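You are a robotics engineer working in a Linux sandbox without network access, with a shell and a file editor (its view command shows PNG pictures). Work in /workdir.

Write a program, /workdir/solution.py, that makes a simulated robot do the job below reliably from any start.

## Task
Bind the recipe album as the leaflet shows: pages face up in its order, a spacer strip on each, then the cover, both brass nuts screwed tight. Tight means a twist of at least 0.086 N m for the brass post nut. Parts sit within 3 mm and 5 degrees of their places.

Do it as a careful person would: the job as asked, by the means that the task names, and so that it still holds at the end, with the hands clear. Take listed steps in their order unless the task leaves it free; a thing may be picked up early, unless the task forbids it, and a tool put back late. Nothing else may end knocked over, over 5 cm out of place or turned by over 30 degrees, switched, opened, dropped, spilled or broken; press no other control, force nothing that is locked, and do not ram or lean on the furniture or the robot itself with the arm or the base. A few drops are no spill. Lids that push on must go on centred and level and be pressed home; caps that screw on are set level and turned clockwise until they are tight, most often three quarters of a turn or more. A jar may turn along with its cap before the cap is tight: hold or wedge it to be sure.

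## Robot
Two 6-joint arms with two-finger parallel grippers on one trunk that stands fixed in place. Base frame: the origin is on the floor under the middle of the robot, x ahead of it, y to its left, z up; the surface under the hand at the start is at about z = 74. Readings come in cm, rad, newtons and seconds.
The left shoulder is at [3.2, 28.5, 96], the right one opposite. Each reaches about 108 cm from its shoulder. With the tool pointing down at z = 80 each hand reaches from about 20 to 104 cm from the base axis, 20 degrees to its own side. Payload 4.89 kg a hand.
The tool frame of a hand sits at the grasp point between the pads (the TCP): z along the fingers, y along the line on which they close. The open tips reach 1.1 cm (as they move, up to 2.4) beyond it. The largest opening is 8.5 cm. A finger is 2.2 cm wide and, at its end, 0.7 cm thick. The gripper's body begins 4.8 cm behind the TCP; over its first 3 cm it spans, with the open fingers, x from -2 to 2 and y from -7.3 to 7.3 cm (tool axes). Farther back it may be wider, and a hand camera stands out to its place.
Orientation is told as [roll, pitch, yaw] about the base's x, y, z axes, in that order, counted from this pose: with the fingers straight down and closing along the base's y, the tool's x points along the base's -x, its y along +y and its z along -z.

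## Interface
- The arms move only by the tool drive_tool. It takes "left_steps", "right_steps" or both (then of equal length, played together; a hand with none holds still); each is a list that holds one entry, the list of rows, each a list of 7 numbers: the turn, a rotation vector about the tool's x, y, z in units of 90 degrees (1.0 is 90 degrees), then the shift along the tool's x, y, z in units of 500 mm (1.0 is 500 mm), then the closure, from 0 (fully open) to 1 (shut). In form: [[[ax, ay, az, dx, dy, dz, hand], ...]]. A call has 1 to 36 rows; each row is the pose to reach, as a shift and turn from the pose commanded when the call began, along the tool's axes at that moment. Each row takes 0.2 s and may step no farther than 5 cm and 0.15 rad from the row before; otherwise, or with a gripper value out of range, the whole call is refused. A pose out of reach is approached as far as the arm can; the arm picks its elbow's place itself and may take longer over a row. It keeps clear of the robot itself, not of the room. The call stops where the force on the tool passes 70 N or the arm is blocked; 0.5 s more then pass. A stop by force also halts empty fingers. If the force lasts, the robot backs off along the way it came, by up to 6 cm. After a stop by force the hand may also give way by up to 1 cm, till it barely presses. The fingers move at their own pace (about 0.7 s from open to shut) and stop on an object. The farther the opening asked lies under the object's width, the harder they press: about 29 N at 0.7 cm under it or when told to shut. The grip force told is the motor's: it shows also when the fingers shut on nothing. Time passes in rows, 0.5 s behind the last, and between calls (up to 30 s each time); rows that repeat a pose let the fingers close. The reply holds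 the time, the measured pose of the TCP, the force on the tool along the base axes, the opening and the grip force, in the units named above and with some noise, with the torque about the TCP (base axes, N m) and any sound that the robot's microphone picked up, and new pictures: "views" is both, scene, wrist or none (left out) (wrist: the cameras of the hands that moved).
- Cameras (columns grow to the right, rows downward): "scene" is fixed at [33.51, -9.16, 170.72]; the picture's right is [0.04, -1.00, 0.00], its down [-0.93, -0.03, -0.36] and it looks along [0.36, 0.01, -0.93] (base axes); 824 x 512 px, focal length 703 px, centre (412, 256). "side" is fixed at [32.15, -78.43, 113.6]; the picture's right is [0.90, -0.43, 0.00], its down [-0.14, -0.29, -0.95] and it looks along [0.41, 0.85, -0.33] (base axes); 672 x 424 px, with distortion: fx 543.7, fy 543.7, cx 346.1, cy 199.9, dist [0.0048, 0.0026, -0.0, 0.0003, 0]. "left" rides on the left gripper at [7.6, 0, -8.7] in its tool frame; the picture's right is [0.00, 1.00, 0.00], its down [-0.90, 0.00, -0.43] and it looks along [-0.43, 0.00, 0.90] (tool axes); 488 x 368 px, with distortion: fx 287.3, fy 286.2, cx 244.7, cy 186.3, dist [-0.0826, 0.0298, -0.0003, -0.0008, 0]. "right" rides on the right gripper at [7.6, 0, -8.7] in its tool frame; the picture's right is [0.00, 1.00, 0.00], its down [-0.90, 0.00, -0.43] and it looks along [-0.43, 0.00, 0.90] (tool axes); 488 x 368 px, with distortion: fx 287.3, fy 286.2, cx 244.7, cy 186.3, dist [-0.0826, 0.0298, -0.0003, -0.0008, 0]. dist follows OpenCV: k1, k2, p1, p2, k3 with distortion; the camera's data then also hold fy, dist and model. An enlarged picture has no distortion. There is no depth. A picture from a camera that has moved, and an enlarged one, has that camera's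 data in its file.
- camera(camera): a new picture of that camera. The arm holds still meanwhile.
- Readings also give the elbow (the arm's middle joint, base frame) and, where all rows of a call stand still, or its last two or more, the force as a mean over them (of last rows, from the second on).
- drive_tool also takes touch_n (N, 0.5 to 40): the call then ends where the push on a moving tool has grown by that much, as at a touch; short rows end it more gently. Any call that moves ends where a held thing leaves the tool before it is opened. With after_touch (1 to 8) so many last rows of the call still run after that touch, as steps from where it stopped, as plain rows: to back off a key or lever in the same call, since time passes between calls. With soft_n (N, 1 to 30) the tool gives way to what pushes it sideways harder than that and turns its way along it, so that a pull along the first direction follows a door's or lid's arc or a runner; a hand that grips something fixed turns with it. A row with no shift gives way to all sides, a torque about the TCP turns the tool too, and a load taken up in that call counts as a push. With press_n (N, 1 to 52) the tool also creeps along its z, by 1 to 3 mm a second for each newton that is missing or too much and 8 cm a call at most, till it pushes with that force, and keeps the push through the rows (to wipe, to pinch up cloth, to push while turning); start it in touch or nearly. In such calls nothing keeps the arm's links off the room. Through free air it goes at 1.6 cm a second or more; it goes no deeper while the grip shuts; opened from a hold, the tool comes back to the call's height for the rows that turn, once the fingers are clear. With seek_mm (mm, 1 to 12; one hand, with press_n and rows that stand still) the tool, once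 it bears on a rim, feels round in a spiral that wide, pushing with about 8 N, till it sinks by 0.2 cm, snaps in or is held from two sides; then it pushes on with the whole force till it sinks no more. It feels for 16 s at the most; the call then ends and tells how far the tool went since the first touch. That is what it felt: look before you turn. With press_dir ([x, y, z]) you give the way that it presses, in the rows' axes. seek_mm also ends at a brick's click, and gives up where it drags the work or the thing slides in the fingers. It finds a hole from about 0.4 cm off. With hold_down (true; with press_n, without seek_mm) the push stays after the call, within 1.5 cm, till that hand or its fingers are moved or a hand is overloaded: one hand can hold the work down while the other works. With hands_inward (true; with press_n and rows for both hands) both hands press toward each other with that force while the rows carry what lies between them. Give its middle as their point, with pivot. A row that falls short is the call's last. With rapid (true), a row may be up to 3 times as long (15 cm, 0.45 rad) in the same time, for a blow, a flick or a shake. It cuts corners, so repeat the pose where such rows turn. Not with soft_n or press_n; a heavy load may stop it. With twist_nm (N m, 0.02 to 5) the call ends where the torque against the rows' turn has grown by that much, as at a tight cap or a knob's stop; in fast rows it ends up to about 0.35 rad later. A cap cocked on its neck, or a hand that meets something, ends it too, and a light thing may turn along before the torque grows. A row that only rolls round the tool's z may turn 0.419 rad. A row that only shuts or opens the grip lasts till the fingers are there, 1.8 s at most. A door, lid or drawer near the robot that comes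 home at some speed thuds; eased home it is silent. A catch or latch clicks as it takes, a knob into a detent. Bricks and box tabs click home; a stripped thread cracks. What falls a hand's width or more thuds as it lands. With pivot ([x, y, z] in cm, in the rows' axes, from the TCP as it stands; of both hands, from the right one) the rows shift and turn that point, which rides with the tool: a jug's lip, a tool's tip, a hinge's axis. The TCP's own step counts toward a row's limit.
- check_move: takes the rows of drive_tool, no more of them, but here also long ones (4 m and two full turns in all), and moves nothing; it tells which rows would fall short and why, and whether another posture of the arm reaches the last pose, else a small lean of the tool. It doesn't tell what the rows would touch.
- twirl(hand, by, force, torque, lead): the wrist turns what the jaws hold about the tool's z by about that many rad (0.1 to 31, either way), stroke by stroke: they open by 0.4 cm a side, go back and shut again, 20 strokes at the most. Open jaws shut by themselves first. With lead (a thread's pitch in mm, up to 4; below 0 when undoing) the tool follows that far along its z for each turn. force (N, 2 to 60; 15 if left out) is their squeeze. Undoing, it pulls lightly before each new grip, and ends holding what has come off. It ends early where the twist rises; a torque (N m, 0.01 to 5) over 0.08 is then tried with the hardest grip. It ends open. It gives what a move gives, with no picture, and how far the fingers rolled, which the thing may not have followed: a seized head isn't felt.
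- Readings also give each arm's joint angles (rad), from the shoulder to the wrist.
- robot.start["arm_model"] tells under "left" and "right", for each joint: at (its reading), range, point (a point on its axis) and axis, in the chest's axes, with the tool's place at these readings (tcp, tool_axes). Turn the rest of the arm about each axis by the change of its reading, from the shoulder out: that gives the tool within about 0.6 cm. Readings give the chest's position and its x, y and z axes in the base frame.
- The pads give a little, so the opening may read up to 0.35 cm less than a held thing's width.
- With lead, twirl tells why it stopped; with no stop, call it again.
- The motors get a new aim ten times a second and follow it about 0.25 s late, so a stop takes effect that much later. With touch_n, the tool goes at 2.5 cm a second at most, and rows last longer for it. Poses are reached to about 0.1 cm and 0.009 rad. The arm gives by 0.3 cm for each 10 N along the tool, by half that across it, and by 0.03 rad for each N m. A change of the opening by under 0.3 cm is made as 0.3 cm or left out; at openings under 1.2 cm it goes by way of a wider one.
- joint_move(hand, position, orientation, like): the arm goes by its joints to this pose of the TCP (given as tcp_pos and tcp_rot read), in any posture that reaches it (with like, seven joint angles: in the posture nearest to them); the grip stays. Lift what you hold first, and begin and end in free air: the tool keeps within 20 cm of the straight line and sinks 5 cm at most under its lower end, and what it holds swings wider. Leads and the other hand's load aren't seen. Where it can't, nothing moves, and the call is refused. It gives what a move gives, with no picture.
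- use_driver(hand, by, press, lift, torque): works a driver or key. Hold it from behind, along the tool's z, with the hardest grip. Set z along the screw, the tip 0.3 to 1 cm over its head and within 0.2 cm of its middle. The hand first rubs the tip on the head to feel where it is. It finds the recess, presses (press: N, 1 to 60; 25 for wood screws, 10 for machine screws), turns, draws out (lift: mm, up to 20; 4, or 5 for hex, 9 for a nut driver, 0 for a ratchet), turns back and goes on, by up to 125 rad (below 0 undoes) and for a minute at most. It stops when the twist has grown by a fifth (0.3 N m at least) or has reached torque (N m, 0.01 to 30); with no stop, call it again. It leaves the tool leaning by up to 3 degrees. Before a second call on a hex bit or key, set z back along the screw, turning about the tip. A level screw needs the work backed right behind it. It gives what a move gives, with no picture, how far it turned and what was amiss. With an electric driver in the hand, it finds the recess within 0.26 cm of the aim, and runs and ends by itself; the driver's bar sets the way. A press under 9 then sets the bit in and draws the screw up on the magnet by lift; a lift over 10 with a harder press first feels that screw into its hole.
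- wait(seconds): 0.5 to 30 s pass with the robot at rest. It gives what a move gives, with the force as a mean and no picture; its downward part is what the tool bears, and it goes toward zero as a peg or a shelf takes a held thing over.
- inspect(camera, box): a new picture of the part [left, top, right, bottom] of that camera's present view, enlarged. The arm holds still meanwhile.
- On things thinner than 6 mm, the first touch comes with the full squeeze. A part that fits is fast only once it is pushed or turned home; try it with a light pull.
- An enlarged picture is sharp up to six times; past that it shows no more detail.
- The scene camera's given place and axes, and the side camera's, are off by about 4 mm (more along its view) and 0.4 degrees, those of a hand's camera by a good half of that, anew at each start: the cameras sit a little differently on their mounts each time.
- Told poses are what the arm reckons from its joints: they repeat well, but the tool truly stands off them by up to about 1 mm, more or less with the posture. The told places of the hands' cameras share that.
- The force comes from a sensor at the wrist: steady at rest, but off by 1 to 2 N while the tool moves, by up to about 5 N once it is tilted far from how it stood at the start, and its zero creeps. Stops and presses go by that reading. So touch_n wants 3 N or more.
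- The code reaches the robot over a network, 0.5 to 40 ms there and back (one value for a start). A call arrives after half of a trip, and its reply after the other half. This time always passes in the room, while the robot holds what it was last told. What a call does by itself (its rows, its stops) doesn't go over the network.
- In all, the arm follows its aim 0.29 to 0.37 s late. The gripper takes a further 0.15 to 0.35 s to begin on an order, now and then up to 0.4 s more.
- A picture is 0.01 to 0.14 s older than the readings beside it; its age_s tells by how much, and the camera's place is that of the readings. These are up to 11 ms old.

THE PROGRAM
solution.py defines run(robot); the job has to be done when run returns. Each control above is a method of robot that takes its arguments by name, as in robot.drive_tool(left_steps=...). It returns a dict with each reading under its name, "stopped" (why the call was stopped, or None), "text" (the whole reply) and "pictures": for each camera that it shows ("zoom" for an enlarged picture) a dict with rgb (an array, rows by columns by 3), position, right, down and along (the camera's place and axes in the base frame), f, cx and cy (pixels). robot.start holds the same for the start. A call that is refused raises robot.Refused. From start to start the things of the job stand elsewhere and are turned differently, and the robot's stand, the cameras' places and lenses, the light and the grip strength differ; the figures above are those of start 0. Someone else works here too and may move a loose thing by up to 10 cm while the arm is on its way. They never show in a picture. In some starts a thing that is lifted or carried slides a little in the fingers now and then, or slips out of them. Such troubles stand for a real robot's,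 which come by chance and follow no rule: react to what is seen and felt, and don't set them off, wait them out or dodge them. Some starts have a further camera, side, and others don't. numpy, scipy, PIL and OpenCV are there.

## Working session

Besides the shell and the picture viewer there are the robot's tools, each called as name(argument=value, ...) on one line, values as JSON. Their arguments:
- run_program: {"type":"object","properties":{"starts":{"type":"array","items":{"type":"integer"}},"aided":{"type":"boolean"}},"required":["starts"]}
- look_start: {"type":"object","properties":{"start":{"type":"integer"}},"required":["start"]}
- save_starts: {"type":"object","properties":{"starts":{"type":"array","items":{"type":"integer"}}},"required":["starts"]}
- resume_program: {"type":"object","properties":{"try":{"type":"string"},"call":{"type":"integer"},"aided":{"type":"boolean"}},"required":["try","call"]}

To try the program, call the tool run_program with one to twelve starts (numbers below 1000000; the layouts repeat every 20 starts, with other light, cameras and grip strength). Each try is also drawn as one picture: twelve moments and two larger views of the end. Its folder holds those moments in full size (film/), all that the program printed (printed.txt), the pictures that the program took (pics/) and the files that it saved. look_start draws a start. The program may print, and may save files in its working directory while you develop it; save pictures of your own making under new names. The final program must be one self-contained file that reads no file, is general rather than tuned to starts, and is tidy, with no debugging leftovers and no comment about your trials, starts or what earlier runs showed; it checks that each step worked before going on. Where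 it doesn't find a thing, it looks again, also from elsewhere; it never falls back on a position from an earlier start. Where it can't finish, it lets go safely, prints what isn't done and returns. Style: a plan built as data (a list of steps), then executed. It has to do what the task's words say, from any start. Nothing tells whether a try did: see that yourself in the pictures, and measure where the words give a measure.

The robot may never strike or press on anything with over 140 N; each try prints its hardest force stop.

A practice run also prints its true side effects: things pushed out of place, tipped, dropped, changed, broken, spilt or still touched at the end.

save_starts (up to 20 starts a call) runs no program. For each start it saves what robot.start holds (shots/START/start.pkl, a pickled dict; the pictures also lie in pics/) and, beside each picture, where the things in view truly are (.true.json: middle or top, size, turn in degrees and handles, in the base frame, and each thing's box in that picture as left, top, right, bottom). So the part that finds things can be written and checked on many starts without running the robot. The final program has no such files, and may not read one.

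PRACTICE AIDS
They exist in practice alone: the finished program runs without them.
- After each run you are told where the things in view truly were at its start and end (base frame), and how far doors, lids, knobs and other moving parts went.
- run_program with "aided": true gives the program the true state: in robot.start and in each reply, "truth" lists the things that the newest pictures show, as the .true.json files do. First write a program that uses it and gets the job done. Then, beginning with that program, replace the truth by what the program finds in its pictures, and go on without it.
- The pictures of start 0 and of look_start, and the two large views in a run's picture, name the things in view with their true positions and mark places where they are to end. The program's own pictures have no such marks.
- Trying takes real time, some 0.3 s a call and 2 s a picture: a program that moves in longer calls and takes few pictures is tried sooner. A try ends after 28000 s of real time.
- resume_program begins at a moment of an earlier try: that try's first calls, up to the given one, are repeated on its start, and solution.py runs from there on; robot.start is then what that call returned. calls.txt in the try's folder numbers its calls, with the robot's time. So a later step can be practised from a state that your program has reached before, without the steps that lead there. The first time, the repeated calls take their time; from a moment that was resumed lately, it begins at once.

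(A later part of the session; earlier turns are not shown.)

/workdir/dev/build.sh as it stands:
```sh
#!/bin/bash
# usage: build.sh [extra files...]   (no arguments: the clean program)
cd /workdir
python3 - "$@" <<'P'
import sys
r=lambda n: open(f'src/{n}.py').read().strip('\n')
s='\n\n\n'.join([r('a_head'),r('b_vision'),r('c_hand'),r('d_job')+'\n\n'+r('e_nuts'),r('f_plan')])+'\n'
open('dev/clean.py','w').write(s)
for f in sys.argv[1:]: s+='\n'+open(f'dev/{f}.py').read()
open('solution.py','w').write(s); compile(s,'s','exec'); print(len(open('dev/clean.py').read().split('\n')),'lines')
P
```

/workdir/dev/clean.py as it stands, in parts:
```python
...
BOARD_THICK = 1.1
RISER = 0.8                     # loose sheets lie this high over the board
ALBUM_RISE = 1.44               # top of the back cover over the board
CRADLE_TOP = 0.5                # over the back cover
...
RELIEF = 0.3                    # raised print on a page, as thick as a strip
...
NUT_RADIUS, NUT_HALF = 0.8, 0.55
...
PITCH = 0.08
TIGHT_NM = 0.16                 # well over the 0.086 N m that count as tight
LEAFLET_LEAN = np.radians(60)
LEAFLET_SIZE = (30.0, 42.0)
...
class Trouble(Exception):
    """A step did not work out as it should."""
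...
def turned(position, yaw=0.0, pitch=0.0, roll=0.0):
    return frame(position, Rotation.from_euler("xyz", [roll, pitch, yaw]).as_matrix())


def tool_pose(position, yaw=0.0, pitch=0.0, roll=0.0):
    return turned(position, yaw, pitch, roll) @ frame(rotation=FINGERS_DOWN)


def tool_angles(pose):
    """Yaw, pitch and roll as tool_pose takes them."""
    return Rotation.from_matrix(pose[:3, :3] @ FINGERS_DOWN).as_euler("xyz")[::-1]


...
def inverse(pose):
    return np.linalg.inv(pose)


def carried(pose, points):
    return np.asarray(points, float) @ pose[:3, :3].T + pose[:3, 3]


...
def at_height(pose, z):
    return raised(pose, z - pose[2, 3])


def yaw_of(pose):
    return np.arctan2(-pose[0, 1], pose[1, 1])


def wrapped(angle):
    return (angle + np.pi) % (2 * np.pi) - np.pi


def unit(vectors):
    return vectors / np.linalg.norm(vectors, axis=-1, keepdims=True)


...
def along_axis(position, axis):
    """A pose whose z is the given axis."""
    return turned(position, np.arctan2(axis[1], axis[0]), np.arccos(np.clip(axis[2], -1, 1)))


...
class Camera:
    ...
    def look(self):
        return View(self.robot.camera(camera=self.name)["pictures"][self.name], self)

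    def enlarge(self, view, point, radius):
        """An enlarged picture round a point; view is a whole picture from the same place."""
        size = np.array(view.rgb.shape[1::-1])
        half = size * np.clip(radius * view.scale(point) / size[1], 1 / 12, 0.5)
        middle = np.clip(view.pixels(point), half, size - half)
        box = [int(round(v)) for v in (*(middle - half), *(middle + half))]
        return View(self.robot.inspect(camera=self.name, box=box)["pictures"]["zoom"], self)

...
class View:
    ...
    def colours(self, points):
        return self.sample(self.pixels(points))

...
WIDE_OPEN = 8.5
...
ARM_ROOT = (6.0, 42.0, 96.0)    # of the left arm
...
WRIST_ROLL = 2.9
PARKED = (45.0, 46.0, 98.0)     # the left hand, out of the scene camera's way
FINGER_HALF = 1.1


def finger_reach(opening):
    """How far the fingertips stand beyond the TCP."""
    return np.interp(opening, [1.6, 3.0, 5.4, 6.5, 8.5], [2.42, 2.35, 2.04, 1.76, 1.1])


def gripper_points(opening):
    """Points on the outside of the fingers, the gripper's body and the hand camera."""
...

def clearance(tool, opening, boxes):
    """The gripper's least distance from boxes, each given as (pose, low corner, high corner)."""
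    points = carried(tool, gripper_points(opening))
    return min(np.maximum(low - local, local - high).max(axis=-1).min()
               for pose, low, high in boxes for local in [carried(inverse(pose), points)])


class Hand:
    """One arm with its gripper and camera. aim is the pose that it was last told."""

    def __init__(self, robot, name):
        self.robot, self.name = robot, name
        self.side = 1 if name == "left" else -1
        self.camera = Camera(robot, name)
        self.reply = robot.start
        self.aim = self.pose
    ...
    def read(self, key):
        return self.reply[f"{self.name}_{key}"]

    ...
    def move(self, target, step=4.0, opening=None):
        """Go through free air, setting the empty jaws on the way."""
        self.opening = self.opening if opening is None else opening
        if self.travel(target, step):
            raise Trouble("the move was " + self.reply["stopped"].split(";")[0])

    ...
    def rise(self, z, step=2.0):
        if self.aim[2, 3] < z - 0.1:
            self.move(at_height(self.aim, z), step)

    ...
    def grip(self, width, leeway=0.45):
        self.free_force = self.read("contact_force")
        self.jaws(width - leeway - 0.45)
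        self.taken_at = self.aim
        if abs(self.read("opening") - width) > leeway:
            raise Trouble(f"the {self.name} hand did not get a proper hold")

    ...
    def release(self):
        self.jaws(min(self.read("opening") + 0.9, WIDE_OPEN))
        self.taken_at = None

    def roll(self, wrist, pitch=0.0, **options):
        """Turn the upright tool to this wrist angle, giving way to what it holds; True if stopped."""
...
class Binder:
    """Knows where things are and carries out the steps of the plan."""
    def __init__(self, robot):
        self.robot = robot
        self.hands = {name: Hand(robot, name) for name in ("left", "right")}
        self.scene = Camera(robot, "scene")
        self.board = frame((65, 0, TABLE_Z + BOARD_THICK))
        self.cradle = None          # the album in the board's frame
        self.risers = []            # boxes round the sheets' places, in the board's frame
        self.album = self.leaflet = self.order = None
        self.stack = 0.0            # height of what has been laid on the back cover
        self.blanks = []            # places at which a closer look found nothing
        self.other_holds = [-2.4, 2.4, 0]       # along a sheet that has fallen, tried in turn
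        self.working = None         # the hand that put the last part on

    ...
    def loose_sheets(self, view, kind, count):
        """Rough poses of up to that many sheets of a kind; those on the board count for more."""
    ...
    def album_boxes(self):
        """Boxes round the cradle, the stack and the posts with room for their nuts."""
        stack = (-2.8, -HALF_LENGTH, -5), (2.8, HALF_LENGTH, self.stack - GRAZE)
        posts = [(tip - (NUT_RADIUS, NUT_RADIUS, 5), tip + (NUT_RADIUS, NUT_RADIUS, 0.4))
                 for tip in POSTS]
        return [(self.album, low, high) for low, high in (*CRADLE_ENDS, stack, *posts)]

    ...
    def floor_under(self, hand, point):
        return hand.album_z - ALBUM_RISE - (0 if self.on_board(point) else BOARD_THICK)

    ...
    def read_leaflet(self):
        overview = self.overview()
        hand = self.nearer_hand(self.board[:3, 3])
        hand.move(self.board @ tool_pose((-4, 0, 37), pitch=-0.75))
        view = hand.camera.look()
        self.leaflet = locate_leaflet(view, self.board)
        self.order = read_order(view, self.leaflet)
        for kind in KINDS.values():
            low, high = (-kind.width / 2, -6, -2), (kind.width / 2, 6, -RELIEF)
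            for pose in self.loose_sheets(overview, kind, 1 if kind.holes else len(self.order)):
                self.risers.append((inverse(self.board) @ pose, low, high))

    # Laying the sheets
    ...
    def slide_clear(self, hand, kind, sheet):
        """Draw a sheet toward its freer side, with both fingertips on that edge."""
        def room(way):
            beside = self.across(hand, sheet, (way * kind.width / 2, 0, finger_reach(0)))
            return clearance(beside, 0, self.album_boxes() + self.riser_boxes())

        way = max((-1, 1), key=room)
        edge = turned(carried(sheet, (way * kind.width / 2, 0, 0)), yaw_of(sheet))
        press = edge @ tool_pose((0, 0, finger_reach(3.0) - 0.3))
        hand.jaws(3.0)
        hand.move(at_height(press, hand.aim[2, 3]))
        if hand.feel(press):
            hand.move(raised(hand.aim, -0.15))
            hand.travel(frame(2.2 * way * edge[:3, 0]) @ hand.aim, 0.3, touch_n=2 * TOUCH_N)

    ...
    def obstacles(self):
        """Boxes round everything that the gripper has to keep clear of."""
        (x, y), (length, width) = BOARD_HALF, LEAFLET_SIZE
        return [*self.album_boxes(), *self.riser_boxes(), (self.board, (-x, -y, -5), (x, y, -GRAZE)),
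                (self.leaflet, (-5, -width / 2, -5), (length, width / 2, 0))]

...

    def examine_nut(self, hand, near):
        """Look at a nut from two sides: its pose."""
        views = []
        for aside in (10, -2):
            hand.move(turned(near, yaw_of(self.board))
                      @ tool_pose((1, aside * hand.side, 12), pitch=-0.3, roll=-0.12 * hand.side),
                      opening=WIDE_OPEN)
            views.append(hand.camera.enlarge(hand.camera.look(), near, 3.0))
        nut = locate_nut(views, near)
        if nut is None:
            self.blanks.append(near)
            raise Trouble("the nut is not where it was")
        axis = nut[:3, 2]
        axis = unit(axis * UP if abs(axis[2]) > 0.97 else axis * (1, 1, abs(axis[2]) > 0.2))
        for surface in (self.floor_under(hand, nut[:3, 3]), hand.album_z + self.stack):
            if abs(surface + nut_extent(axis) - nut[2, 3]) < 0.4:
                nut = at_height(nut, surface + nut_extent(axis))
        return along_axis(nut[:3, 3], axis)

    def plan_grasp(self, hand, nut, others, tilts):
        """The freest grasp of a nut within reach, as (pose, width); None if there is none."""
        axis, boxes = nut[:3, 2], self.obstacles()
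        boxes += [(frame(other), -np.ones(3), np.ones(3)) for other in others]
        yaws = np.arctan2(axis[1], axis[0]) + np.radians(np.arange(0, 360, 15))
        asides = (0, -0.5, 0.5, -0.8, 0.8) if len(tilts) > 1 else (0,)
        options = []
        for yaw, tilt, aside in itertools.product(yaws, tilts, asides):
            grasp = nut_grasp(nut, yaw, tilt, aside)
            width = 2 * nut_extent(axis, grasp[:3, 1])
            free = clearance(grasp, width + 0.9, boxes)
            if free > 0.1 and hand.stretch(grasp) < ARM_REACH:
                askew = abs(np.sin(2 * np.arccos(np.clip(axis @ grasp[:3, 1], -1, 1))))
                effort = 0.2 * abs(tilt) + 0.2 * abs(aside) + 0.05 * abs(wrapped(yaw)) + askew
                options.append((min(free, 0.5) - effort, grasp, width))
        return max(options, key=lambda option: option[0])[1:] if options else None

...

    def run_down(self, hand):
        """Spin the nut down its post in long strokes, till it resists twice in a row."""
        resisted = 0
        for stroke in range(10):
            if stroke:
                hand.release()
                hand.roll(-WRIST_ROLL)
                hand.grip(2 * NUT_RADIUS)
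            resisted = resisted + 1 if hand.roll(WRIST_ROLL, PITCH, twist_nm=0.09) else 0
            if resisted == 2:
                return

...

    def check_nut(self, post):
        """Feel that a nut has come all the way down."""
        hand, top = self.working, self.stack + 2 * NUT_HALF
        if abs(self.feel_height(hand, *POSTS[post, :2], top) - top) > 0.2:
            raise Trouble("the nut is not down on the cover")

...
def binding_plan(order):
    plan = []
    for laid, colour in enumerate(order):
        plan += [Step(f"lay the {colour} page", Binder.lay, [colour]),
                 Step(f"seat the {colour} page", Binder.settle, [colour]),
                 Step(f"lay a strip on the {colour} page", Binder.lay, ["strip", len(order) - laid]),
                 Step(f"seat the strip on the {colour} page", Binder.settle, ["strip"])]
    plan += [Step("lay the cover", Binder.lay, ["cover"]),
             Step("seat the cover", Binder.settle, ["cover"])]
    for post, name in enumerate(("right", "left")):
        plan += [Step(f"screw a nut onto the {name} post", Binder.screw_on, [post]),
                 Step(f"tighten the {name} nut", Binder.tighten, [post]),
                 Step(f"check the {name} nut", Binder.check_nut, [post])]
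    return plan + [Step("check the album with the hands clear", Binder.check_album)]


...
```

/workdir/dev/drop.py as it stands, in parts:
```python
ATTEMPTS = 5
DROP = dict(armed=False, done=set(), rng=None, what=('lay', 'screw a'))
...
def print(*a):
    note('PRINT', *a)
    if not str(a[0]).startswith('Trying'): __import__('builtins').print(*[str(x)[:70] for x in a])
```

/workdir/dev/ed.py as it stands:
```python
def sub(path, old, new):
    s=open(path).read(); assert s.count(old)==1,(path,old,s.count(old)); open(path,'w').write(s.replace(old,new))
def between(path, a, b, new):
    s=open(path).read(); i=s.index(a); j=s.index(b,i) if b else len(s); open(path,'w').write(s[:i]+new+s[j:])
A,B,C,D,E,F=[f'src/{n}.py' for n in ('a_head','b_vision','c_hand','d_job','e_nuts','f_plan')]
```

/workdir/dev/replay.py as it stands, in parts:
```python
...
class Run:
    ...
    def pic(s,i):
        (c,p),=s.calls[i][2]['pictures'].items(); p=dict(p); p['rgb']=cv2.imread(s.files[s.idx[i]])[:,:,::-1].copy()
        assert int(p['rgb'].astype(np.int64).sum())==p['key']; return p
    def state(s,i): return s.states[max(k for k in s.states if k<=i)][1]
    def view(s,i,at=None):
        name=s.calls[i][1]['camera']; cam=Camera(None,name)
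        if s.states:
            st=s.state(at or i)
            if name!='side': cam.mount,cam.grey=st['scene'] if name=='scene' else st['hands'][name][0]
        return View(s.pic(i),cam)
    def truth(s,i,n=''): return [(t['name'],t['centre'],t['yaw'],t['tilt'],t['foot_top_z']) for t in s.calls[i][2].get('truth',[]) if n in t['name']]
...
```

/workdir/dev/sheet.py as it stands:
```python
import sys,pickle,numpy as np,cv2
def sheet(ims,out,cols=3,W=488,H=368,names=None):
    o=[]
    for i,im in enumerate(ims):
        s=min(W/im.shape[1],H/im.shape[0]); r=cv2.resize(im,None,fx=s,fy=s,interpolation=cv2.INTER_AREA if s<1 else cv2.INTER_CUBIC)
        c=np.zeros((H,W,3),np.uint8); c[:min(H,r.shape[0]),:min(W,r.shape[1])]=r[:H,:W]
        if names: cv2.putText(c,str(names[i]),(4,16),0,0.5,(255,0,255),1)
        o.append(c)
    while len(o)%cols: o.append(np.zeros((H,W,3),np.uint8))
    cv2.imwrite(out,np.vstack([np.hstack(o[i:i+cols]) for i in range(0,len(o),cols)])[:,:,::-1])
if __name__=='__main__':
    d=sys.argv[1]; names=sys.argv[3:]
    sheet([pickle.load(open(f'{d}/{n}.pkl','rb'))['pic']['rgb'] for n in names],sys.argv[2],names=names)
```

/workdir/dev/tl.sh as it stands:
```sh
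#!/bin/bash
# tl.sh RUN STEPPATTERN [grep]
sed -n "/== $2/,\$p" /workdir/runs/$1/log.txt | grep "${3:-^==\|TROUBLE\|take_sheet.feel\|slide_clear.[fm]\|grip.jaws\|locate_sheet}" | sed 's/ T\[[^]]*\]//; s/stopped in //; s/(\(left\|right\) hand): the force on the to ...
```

resume_program(try="025_start40", call=524, aided=true)

```text
start 40: the program ran to its end; ended at 959 s after 13 calls; force stops 0; side effects: none; picture: runs/026_start40/film.png
truly, at the start (base frame, cm): red recipe page middle [77.7, 19.0, 76.1], turned -90.0 degrees; spacer strip middle [60.5, -4.0, 76.0], turned -90.0 degrees; yellow recipe page middle [77.7, -27.0, 76.1], turned -90.0 degrees; spacer strip middle [56.0, -4.0, 76.0], turned -90.0 degrees; teal recipe page middle [58.3, 19.0, 76.1], turned -90.0 degrees; spacer strip middle [60.5, -27.0, 76.0], turned -90.0 degrees; pink recipe page middle [68.0, 19.0, 76.1], turned -90.0 degrees; spacer strip middle [56.0, -27.0, 76.0], turned -90.0 degrees; album title cover middle [68.5, -27.0, 76.0], turned -90.0 degrees; brass post nut middle [75.0, -14.4, 75.6], turned 31.0 degrees; brass post nut middle [76.9, -3.2, 75.6], turned 61.0 degrees; album back cover middle [69.0, -4.0, 77.9], turned -90.0 degrees; grey project board middle [68.0, -4.0, 75.5], turned -90.0 degrees
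truly, at the end (base frame, cm): red recipe page middle [69.0, -3.9, 76.8], turned -91.0 degrees; spacer strip middle [71.0, -3.9, 76.9], turned -91.0 degrees; yellow recipe page middle [69.0, -3.9, 77.3], turned -91.0 degrees; spacer strip middle [71.0, -3.9, 77.4], turned -91.0 degrees; teal recipe page middle [69.0, -3.9, 77.8], turned -91.0 degrees; spacer strip middle [71.0, -3.9, 77.9], turned -91.0 degrees; pink recipe page middle [69.0, -3.8, 78.3], turned -91.0 degrees; spacer strip middle [71.0, -3.9, 78.4], turned -91.0 degrees; album title cover middle [69.0, -3.8, 78.7], turned -91.0 degrees; brass post nut middle [70.9, -8.9, 79.3], turned -120.0 degrees; brass post nut middle [76.9, -3.1, 75.6], turned 61.0 degrees; album back cover middle [69.0, -3.9, 77.9], turned -91.0 degrees; grey project board middle [68.0, -3.9, 75.5], turned -90.0 degrees; album leaflet middle [95.2, 1.5, 87.3], turned -88.0 degrees
start [-88.0]
40 0.14 838.3 [-100.0] ingers rolled: 1.536 | strokes: 3 | stopped: the twist at the wrist rose to the torque asked for
40 0.14 854.7 [-102.0] ingers rolled: 0.96 | strokes: 2 | stopped: the twist at the wrist rose to the torque asked for
60 0.2 890.5 [-110.0] ingers rolled: 7.994 | strokes: 4
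30 0.14 914.7 [-112.0] ingers rolled: 0.75 | strokes: 2 | stopped: the twist at the wrist rose to the torque asked for
60 0.3 947.5 [-118.0] ingers rolled: 7.994 | strokes: 4
['stopped', 'text', 'clock', 'chest position', 'chest axes', 'fingers rolled', 'strokes', 'truth', 'pictures']
grip 21.1 1.56
0.08 [-118.0]; 0.04 [-119.0]; 0.04 [-119.0]; 0.08 [-119.0]; clock 958.7 real 376 calls 14
```

```bash
cd /workdir && dev/tl.sh 025_start19 'screw a nut onto the left' '^==\|TROUBLE\|take_nut.feel\|locate_nut\|plan_grasp\|refit\|grip.jaws\|loose_nuts' 30 | cut -c1-130 | tail -22;  dev/tl.sh 025_start52 'screw a nut onto the left' 'TROUBLE\|locate_nut\|plan_grasp' 8; python3 - <<'P'
import sys; sys.path.insert(0,'dev')
from replay import *
ims=[];names=[]
for n in ('025_start19','025_start52','025_start54'):
    r=Run(n); L=open(r.dir+'/log.txt').read().split('\n')
    k=next(j for j,l in enumerate(L) if 'locate_nut None' in l)
    ex=[int(l.split()[0][1:]) for l in L[:k] if 'inspect' in l and 'examine_nut' in l][-2:]
    ex+=[int(l.split()[0][1:]) for l in L[k:] if 'inspect' in l and 'examine_nut' in l][:2]
    print(n,[r.truth(i,'nut')[-1:] for i in ex])
    ims+=[r.pic(i)['rgb'] for i in ex]; names+=[f'{n[4:]} {i}' for i in ex]
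sheet(ims,'dev/a1.png',cols=4,names=names,W=360,H=270)
import re
for d in sorted(glob.glob('runs/02[45]*')):
    r=Run(d[5:]); print(d[14:],[max(c[2].get(h+'_grasp_force',0) for c in r.calls if not isinstance(c[2],str)) for h in ('left','right')],end=' ')
P
```

```text
== screw a nut onto the left post after call 489
    > loose_nuts [[86.3,23.8,75.3]]
    > locate_nut [86.28 23.75 75.91] axis [ 0.99 -0.16  0.01] near [86.27 23.81 75.34]
    > plan_grasp [86.28 23.75 77.91] ypr [-9.  0.  0.] w 1.6000000000000005
    > refit_nut None guess [86.28 23.75 75.89] share 0.12
!! TROUBLE the nut is not where it was
== screw a nut onto the left post after call 501
    > loose_nuts [[81.9,28.5,75.3]]
    > locate_nut [81.96 28.32 75.83] axis [ 0.91 -0.4  -0.05] near [81.92 28.46 75.34]
    > plan_grasp [81.56 25.68 77.82] ypr [-99.  40.   0.] w 1.4766288810820076
    > refit_nut [81.91 28.4  75.89] guess [81.96 28.32 75.89] share 0.69
  #516 809.1 l take_nut.feel p[81.54,25.79,77.81] r[0.0,0.7,-1.715] F[0.5,-0.2,0.3] op 2.4 
  #517 810.2 l grip.jaws p[81.54,25.79,77.81] r[0.0,0.7,-1.715] F[0.6,0.1,-0.1] op 0.6 
!! TROUBLE the left hand did not get a proper hold
== screw a nut onto the left post after call 518
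    > loose_nuts [[81.8,28.9,75.3]]
    > locate_nut [81.79 28.6  75.85] axis [ 0.89 -0.46  0.01] near [81.77 28.91 75.34]
    > plan_grasp [81.22 25.99 77.82] ypr [-102.   40.    0.] w 1.4766288810820078
    > refit_nut [81.81 28.66 75.89] guess [81.79 28.6  75.89] share 0.91
  #533 831.9 l take_nut.feel p[81.27,26.11,77.8] r[-0.002,0.7,-1.782] F[1.2,-1.3,0.4] op 2.37 
  #534 833.0 l grip.jaws p[81.27,26.1,77.84] r[0.0,0.7,-1.782] F[1.7,-1.2,1.3] op 0.51 
!! TROUBLE the left hand did not get a proper hold
    > locate_nut [ 87.43 -10.88  75.69] axis [-0.09 -0.03  1.  ] near [ 87.79 -10.78  75.35]
    > plan_grasp [ 87.43 -10.88  77.74] ypr [0. 0. 0.] w 1.6
!! TROUBLE DROP
    > locate_nut [85.07 -7.8  75.7 ] axis [-0.04 -0.02  1.  ] near [85.39 -7.78 75.35]
    > plan_grasp [85.07 -7.8  77.74] ypr [0. 0. 0.] w 1.6
!! TROUBLE the nut is not where it was
    > locate_nut [83.96 -0.77 75.69] axis [-0.05 -0.01  1.  ] near [84.34 -0.58 75.35]
    > plan_grasp [83.96 -0.77 77.74] ypr [0. 0. 0.] w 1.6Traceback (most recent call last):
  File "<stdin>", line 6, in <module>
StopIteration
```

View /workdir/dev/a1.png

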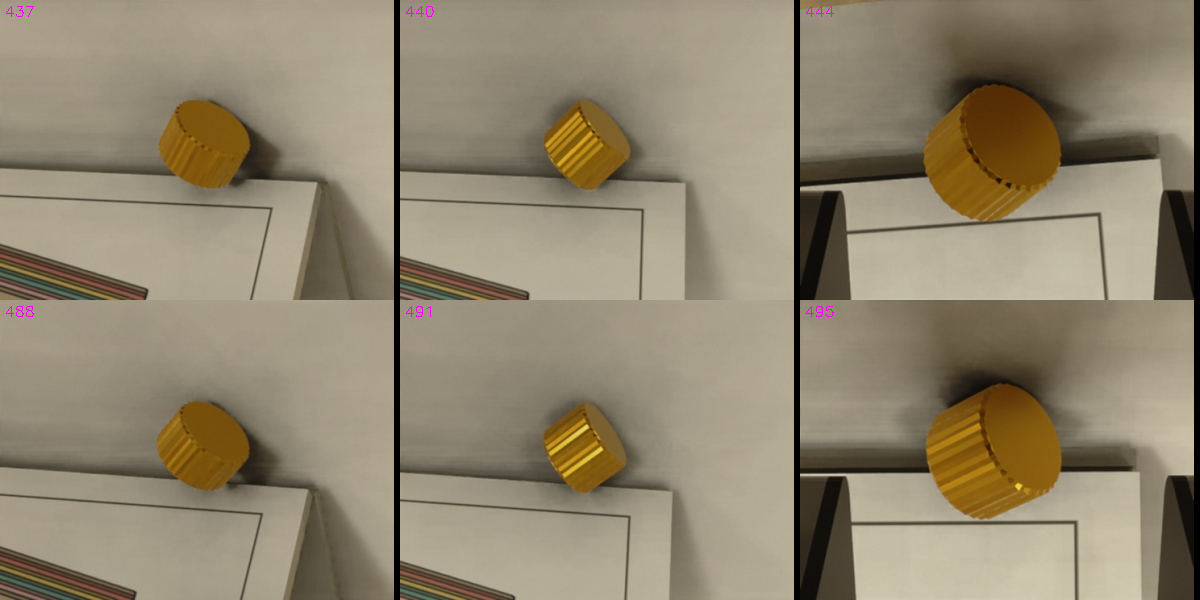

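```bash
cd /workdir && dev/tl.sh 025_start54 'screw a nut onto the left' 'TROUBLE\|locate_nut\|plan_grasp\|refit' 8; python3 - <<'P'
import sys; sys.path.insert(0,'dev')
from replay import *
r=Run('025_start54'); L=open(r.dir+'/log.txt').read().split('\n')
ex=[int(l.split()[0][1:]) for l in L if 'inspect' in l and ('examine_nut' in l or 'take_nut' in l)][-2:]
print([r.truth(i,'nut')[-1:] for i in ex])
ims=[r.pic(i)['rgb'] for i in ex]
i=max(i for i in r.idx if r.calls[i][1]['camera']=='scene'); v=r.view(i); st=r.state(i)['b']
xs,ys=np.arange(16,-16,-1/18),np.arange(34,-34,-1/18)
g=np.stack(np.meshgrid(xs,ys,[RISER],indexing='ij'),-1)[:,:,0]
im=v.colours(carried(st['board'],g)).astype(np.uint8).copy()
for pose,low,high in st['risers']:
    for y in (-4,4):
        c=carried(pose,[(low[0],y-.5,0),(high[0],y-.5,0),(high[0],y+.5,0),(low[0],y+.5,0)])
        cv2.polylines(im,[np.stack([(34-c[:,1])*18,(16-c[:,0])*18],1).round().astype(np.int32)],True,(255,0,255),1)
top=np.zeros((368,im.shape[1],3),np.uint8); top[:,:976]=np.hstack([cv2.resize(a,(488,368)) for a in ims])
cv2.imwrite('dev/a2.png',np.vstack([top,im])[:,:,::-1])
for d in sorted(glob.glob('runs/02[45]*')):
    r=Run(d[5:]); print(d[14:],[max(c[2].get(h+'_grasp_force',0) for c in r.calls if not isinstance(c[2],str)) for h in ('left','right')],end=' ')
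P
```

```text
    > locate_nut [75.37 -0.85 75.55] axis [-0.05 -0.01  1.  ] near [75.55 -0.86 75.22]
    > plan_grasp [75.37 -0.85 77.61] ypr [0. 0. 0.] w 1.6
    > refit_nut [75.35 -0.86 75.56] guess [75.37 -0.85 75.57] share 0.92
!! TROUBLE DROP
    > locate_nut None
!! TROUBLE the nut is not where it was
    > locate_nut None
!! TROUBLE the nut is not where it was
[[('brass post nut', [73.1, 2.6, 75.6], -15.0, 0, [75.1, 76.2])], [('brass post nut', [73.1, 2.6, 75.6], -15.0, 0, [75.1, 76.2])]]
11 [29.0, 28.9] 18 [24.0, 24.2] 23 [39.1, 38.9] 29 [28.6, 23.5] 33 [32.2, 33.5] 35 [22.3, 22.0] 37 [33.1, 33.2] 39 [29.3, 28.6] 4 [33.9, 34.1] 7 [21.2, 19.4] 19 [37.7, 37.7] 23 [38.8, 39.3] 40 [21.1, 21.3] 41 [27.1, 26.8] 46 [34.1, 33.4] 50 [20.0, 20.1] 52 [32.7, 33.8] 54 [33.2, 32.8] 
```

View /workdir/dev/a2.png

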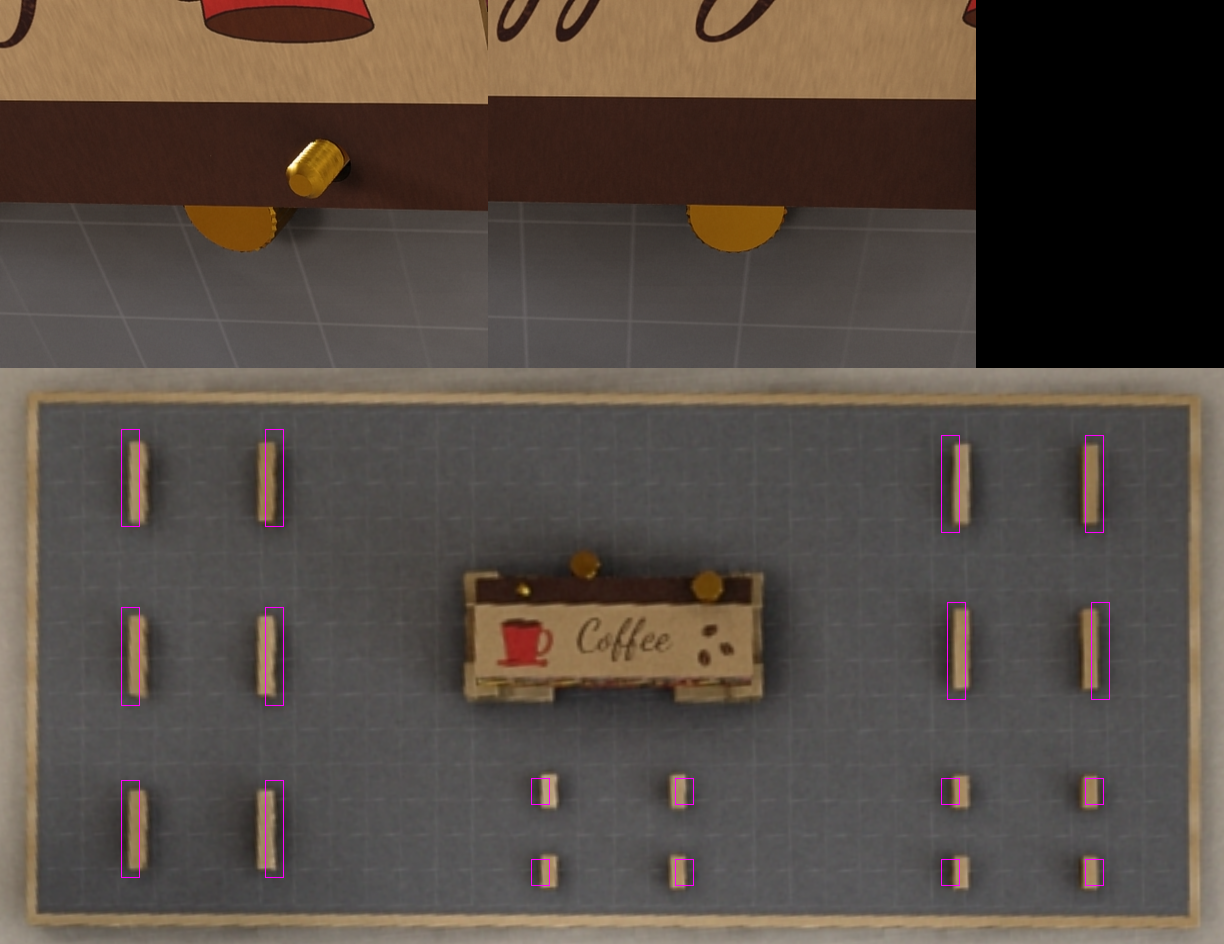

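```bash
cd /workdir && cp -r src dev/src_025 && python3 - <<'P'
exec(open('dev/ed.py').read())
sub(A,'''RISER = 0.8                     # loose sheets lie this high over the board
''','''RISER = 0.8                     # loose sheets lie this high over the board, each on two blocks
RISER_SPANS = [(-4.3, -2.9), (2.9, 4.3)]
''')
sub(A,'''TIGHT_NM = 0.16                 # well over the 0.086 N m that count as tight
''','''TIGHT_NM = (0.15, 0.13, 0.12)   # the most that the grip can give; 0.086 N m count as tight
''')
between(C,'def clearance(','class Hand:','''def distance(points, boxes):
    """The least distance from points to boxes, each given as (pose, low corner, high corner)."""
    outside = np.concatenate([np.maximum(low - local, local - high) for pose, low, high in boxes
                              for local in [carried(inverse(pose), points)]])
    return np.linalg.norm(np.maximum(outside, 0), axis=1).min()


def clearance(tool, opening, boxes):
    return distance(carried(tool, gripper_points(opening)), boxes)


''')
sub(C,'''FINGER_HALF = 1.1
''','''FINGER_HALF = 1.1
SIGHT_LINE = np.linspace((0, 0, 2), (7.6, 0, -8.7), 25)[2:]     # from the pads to the camera
''')
sub(D,'''            low, high = (-kind.width / 2, -6, -2), (kind.width / 2, 6, -RELIEF)
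            for pose in self.loose_sheets(overview, kind, 1 if kind.holes else len(self.order)):
                self.risers.append((inverse(self.board) @ pose, low, high))
''','''            x = max(kind.width / 2, 1.2)
            for pose in self.loose_sheets(overview, kind, 1 if kind.holes else len(self.order)):
                self.risers += [(inverse(self.board) @ pose, (-x, y0, -2), (x, y1, -RELIEF))
                                for y0, y1 in RISER_SPANS]
''')
sub(D,"# boxes round the sheets' places, in the board's frame","# boxes round the sheets' blocks, in the board's frame")
sub(D,'''        press = edge @ tool_pose((0, 0, finger_reach(3.0) - 0.3))
''','''        floor = at_height(edge, self.floor_under(hand, edge[:3, 3]))
        press = floor @ tool_pose((0, 0, finger_reach(3.0) - 0.1))
''')
between(E,'    def examine_nut(self','        nut = locate_nut','''    def examine_nut(self, hand, near):
        """Look at a nut from two sides that the album doesn't block: its pose."""
        x, y, _ = carried(inverse(self.album), near)
        close = abs(x) < 6 and abs(y) < 12
        way = np.copysign(1, y) if close else hand.side
        stand = turned(near, yaw_of(self.board) - (close and x > 2) * way * np.pi / 2)
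        views = []
        for aside in (10, -2):
            hand.move(stand @ tool_pose((1, aside * way, 12), pitch=-0.3, roll=-0.12 * way),
                      opening=WIDE_OPEN)
            views.append(hand.camera.enlarge(hand.camera.look(), near, 3.0))
''')
between(E,"                effort = 0.2 * abs(tilt)","                options.append",'''                shallow = carried(inverse(grasp), nut[:3, 3])[2]
                hidden = max(1 - distance(carried(grasp, SIGHT_LINE), self.album_boxes()), 0)
                effort = (askew + 2 * shallow + hidden
                          + 0.2 * abs(tilt) + 0.3 * abs(aside) + 0.05 * abs(wrapped(yaw)))
''')
between(E,'    def run_down(self','    def check_nut','''    def keep_off_cover(self, hand):
        hand.rise(hand.album_z + self.stack + 0.4 + finger_reach(0))

    def run_down(self, hand):
        """Spin the nut down its post in long strokes, till it resists twice in a row."""
        resisted = 0
        for _ in range(9):
            resisted = resisted + 1 if hand.roll(WRIST_ROLL, PITCH, twist_nm=0.09) else 0
            hand.release()
            if resisted == 2:
                return
            self.keep_off_cover(hand)
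            hand.roll(-WRIST_ROLL)
            hand.grip(2 * NUT_RADIUS)

    def tighten(self):
        """Twist the nut till the wrist feels that it is tight."""
        hand = self.working
        for torque in TIGHT_NM:
            self.keep_off_cover(hand)
            hand.reply = self.robot.twirl(hand=hand.name, by=6, force=35, torque=torque,
                                          lead=10 * PITCH)
            hand.aim, hand.opening, hand.taken_at = hand.pose, hand.read("opening"), None
            if "rose to the torque" in (hand.reply["stopped"] or ""):
                return
        raise Trouble("the nut is not tight yet")

''')
sub(F,"Binder.tighten, [post])","Binder.tighten)")
sub(F,"ATTEMPTS = 5","ATTEMPTS = 6")
P
sed -i 's/^ATTEMPTS = 5/ATTEMPTS = 6/' dev/drop.py; dev/build.sh rec drop f_nuts; cat > dev/t9.py <<'P'
import sys; sys.path.insert(0,'dev')
from replay import *
class H: 
    def __init__(s,side): s.root=np.multiply(ARM_ROOT,(1,side,1)); s.side=side
    wrist=Hand.wrist; stretch=Hand.stretch
for run,call,side,p,ax in (('024_start39',440,1,(91.85,30.2,74.78),(-.76,.64,0)),('024_start39',440,1,(92.46,30.27,74.78),(-.53,.85,0)),('025_start19',510,1,(81.96,28.32,75.89),(.91,-.4,0)),('025_start54',510,-1,(73.1,2.6,75.57),(0,0,1)),('025_start54',510,-1,(72.6,1.6,75.57),(0,0,1)),('025_start54',510,-1,(73.3,6.6,75.57),(0,0,1)),('025_start54',510,-1,(74.2,2.6,75.57),(0,0,1)),('025_start54',510,-1,(69,1,79.3),(0,0,1)),('025_start54',510,-1,(69,10.1,75.57),(0,0,1)),('024_start18',440,1,(91,12.92,74.8),(.43,.02,-.9)),('024_start4',430,1,(79.7,9.2,74.78),(1,.05,0)),('024_start11',470,1,(79.2,17.6,74.52),(0,0,1)),('024_start37',470,-1,(84.5,-3.2,74.52),(0,0,1)),('024_start4',430,-1,(63.1,-9.4,75.6),(0,0,1))):
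    b=Binder.__new__(Binder); b.__dict__.update(Run(run).state(call)['b'])
    if len(b.risers)<10: b.risers=[(q,(-max(h[0],1.2),y0,-2),(max(h[0],1.2),y1,-RELIEF)) for q,l,h in b.risers for y0,y1 in RISER_SPANS]
    nut=along_axis(p,unit(np.array(ax,float))); t=time.time()
    plan=(ax[2]==1 and b.plan_grasp(H(side),nut,[],[0])); up=bool(plan)
    plan=plan or b.plan_grasp(H(side),nut,[],np.radians(np.arange(-30,41,10)))
    print(run[9:],p,ax,'direct' if up else 'detour',plan and (np.degrees(tool_angles(plan[0])).round()[:2],carried(inverse(plan[0]),p).round(2),round(float(plan[1]),2),round(float(clearance(plan[0],plan[1]+.9,b.obstacles())),2)),round(time.time()-t,1))
P
python3 dev/t9.py
```

```text
1373 lines
39 (91.85, 30.2, 74.78) (-0.76, 0.64, 0) detour (array([-25.,   0.]), array([-0.8 ,  0.  ,  2.02]), 1.83, 0.18) 0.5
39 (92.46, 30.27, 74.78) (-0.53, 0.85, 0) detour (array([2., 0.]), array([-0.8 ,  0.  ,  2.02]), 1.75, 0.22) 0.5
19 (81.96, 28.32, 75.89) (0.91, -0.4, 0) detour (array([66., 20.]), array([-0.8 ,  0.  ,  2.02]), 1.1, 0.42) 0.5
54 (73.1, 2.6, 75.57) (0, 0, 1) detour (array([180.,   0.]), array([-0.8 ,  0.  ,  2.04]), 1.6, 0.43) 0.5
54 (72.6, 1.6, 75.57) (0, 0, 1) detour (array([180.,   0.]), array([-0.8 ,  0.  ,  2.04]), 1.6, 0.15) 0.5
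54 (73.3, 6.6, 75.57) (0, 0, 1) detour (array([180.,   0.]), array([-0.8 ,  0.  ,  2.04]), 1.6, 0.52) 0.5
54 (74.2, 2.6, 75.57) (0, 0, 1) direct (array([165.,   0.]), array([0.  , 0.  , 2.04]), 1.6, 0.52) 0.0
54 (69, 1, 79.3) (0, 0, 1) direct (array([0., 0.]), array([0.  , 0.  , 2.04]), 1.6, 0.57) 0.0
54 (69, 10.1, 75.57) (0, 0, 1) detour (array([-90.,   0.]), array([-0.8 ,  0.  ,  2.04]), 1.6, 0.52) 0.5
18 (91, 12.92, 74.8) (0.43, 0.02, -0.9) detour (array([3., 0.]), array([0.  , 0.  , 2.02]), 1.6, 0.61) 0.5
4 (79.7, 9.2, 74.78) (1, 0.05, 0) detour (array([3., 0.]), array([-0.  ,  0.  ,  2.02]), 1.6, 0.54) 0.5
11 (79.2, 17.6, 74.52) (0, 0, 1) direct (array([0., 0.]), array([0.  , 0.  , 2.04]), 1.6, 0.16) 0.0
37 (84.5, -3.2, 74.52) (0, 0, 1) direct (array([0., 0.]), array([0.  , 0.  , 2.04]), 1.6, 0.33) 0.0
4 (63.1, -9.4, 75.6) (0, 0, 1) direct (array([90.,  0.]), array([0.  , 0.  , 2.04]), 1.6, 0.49) 0.0
```

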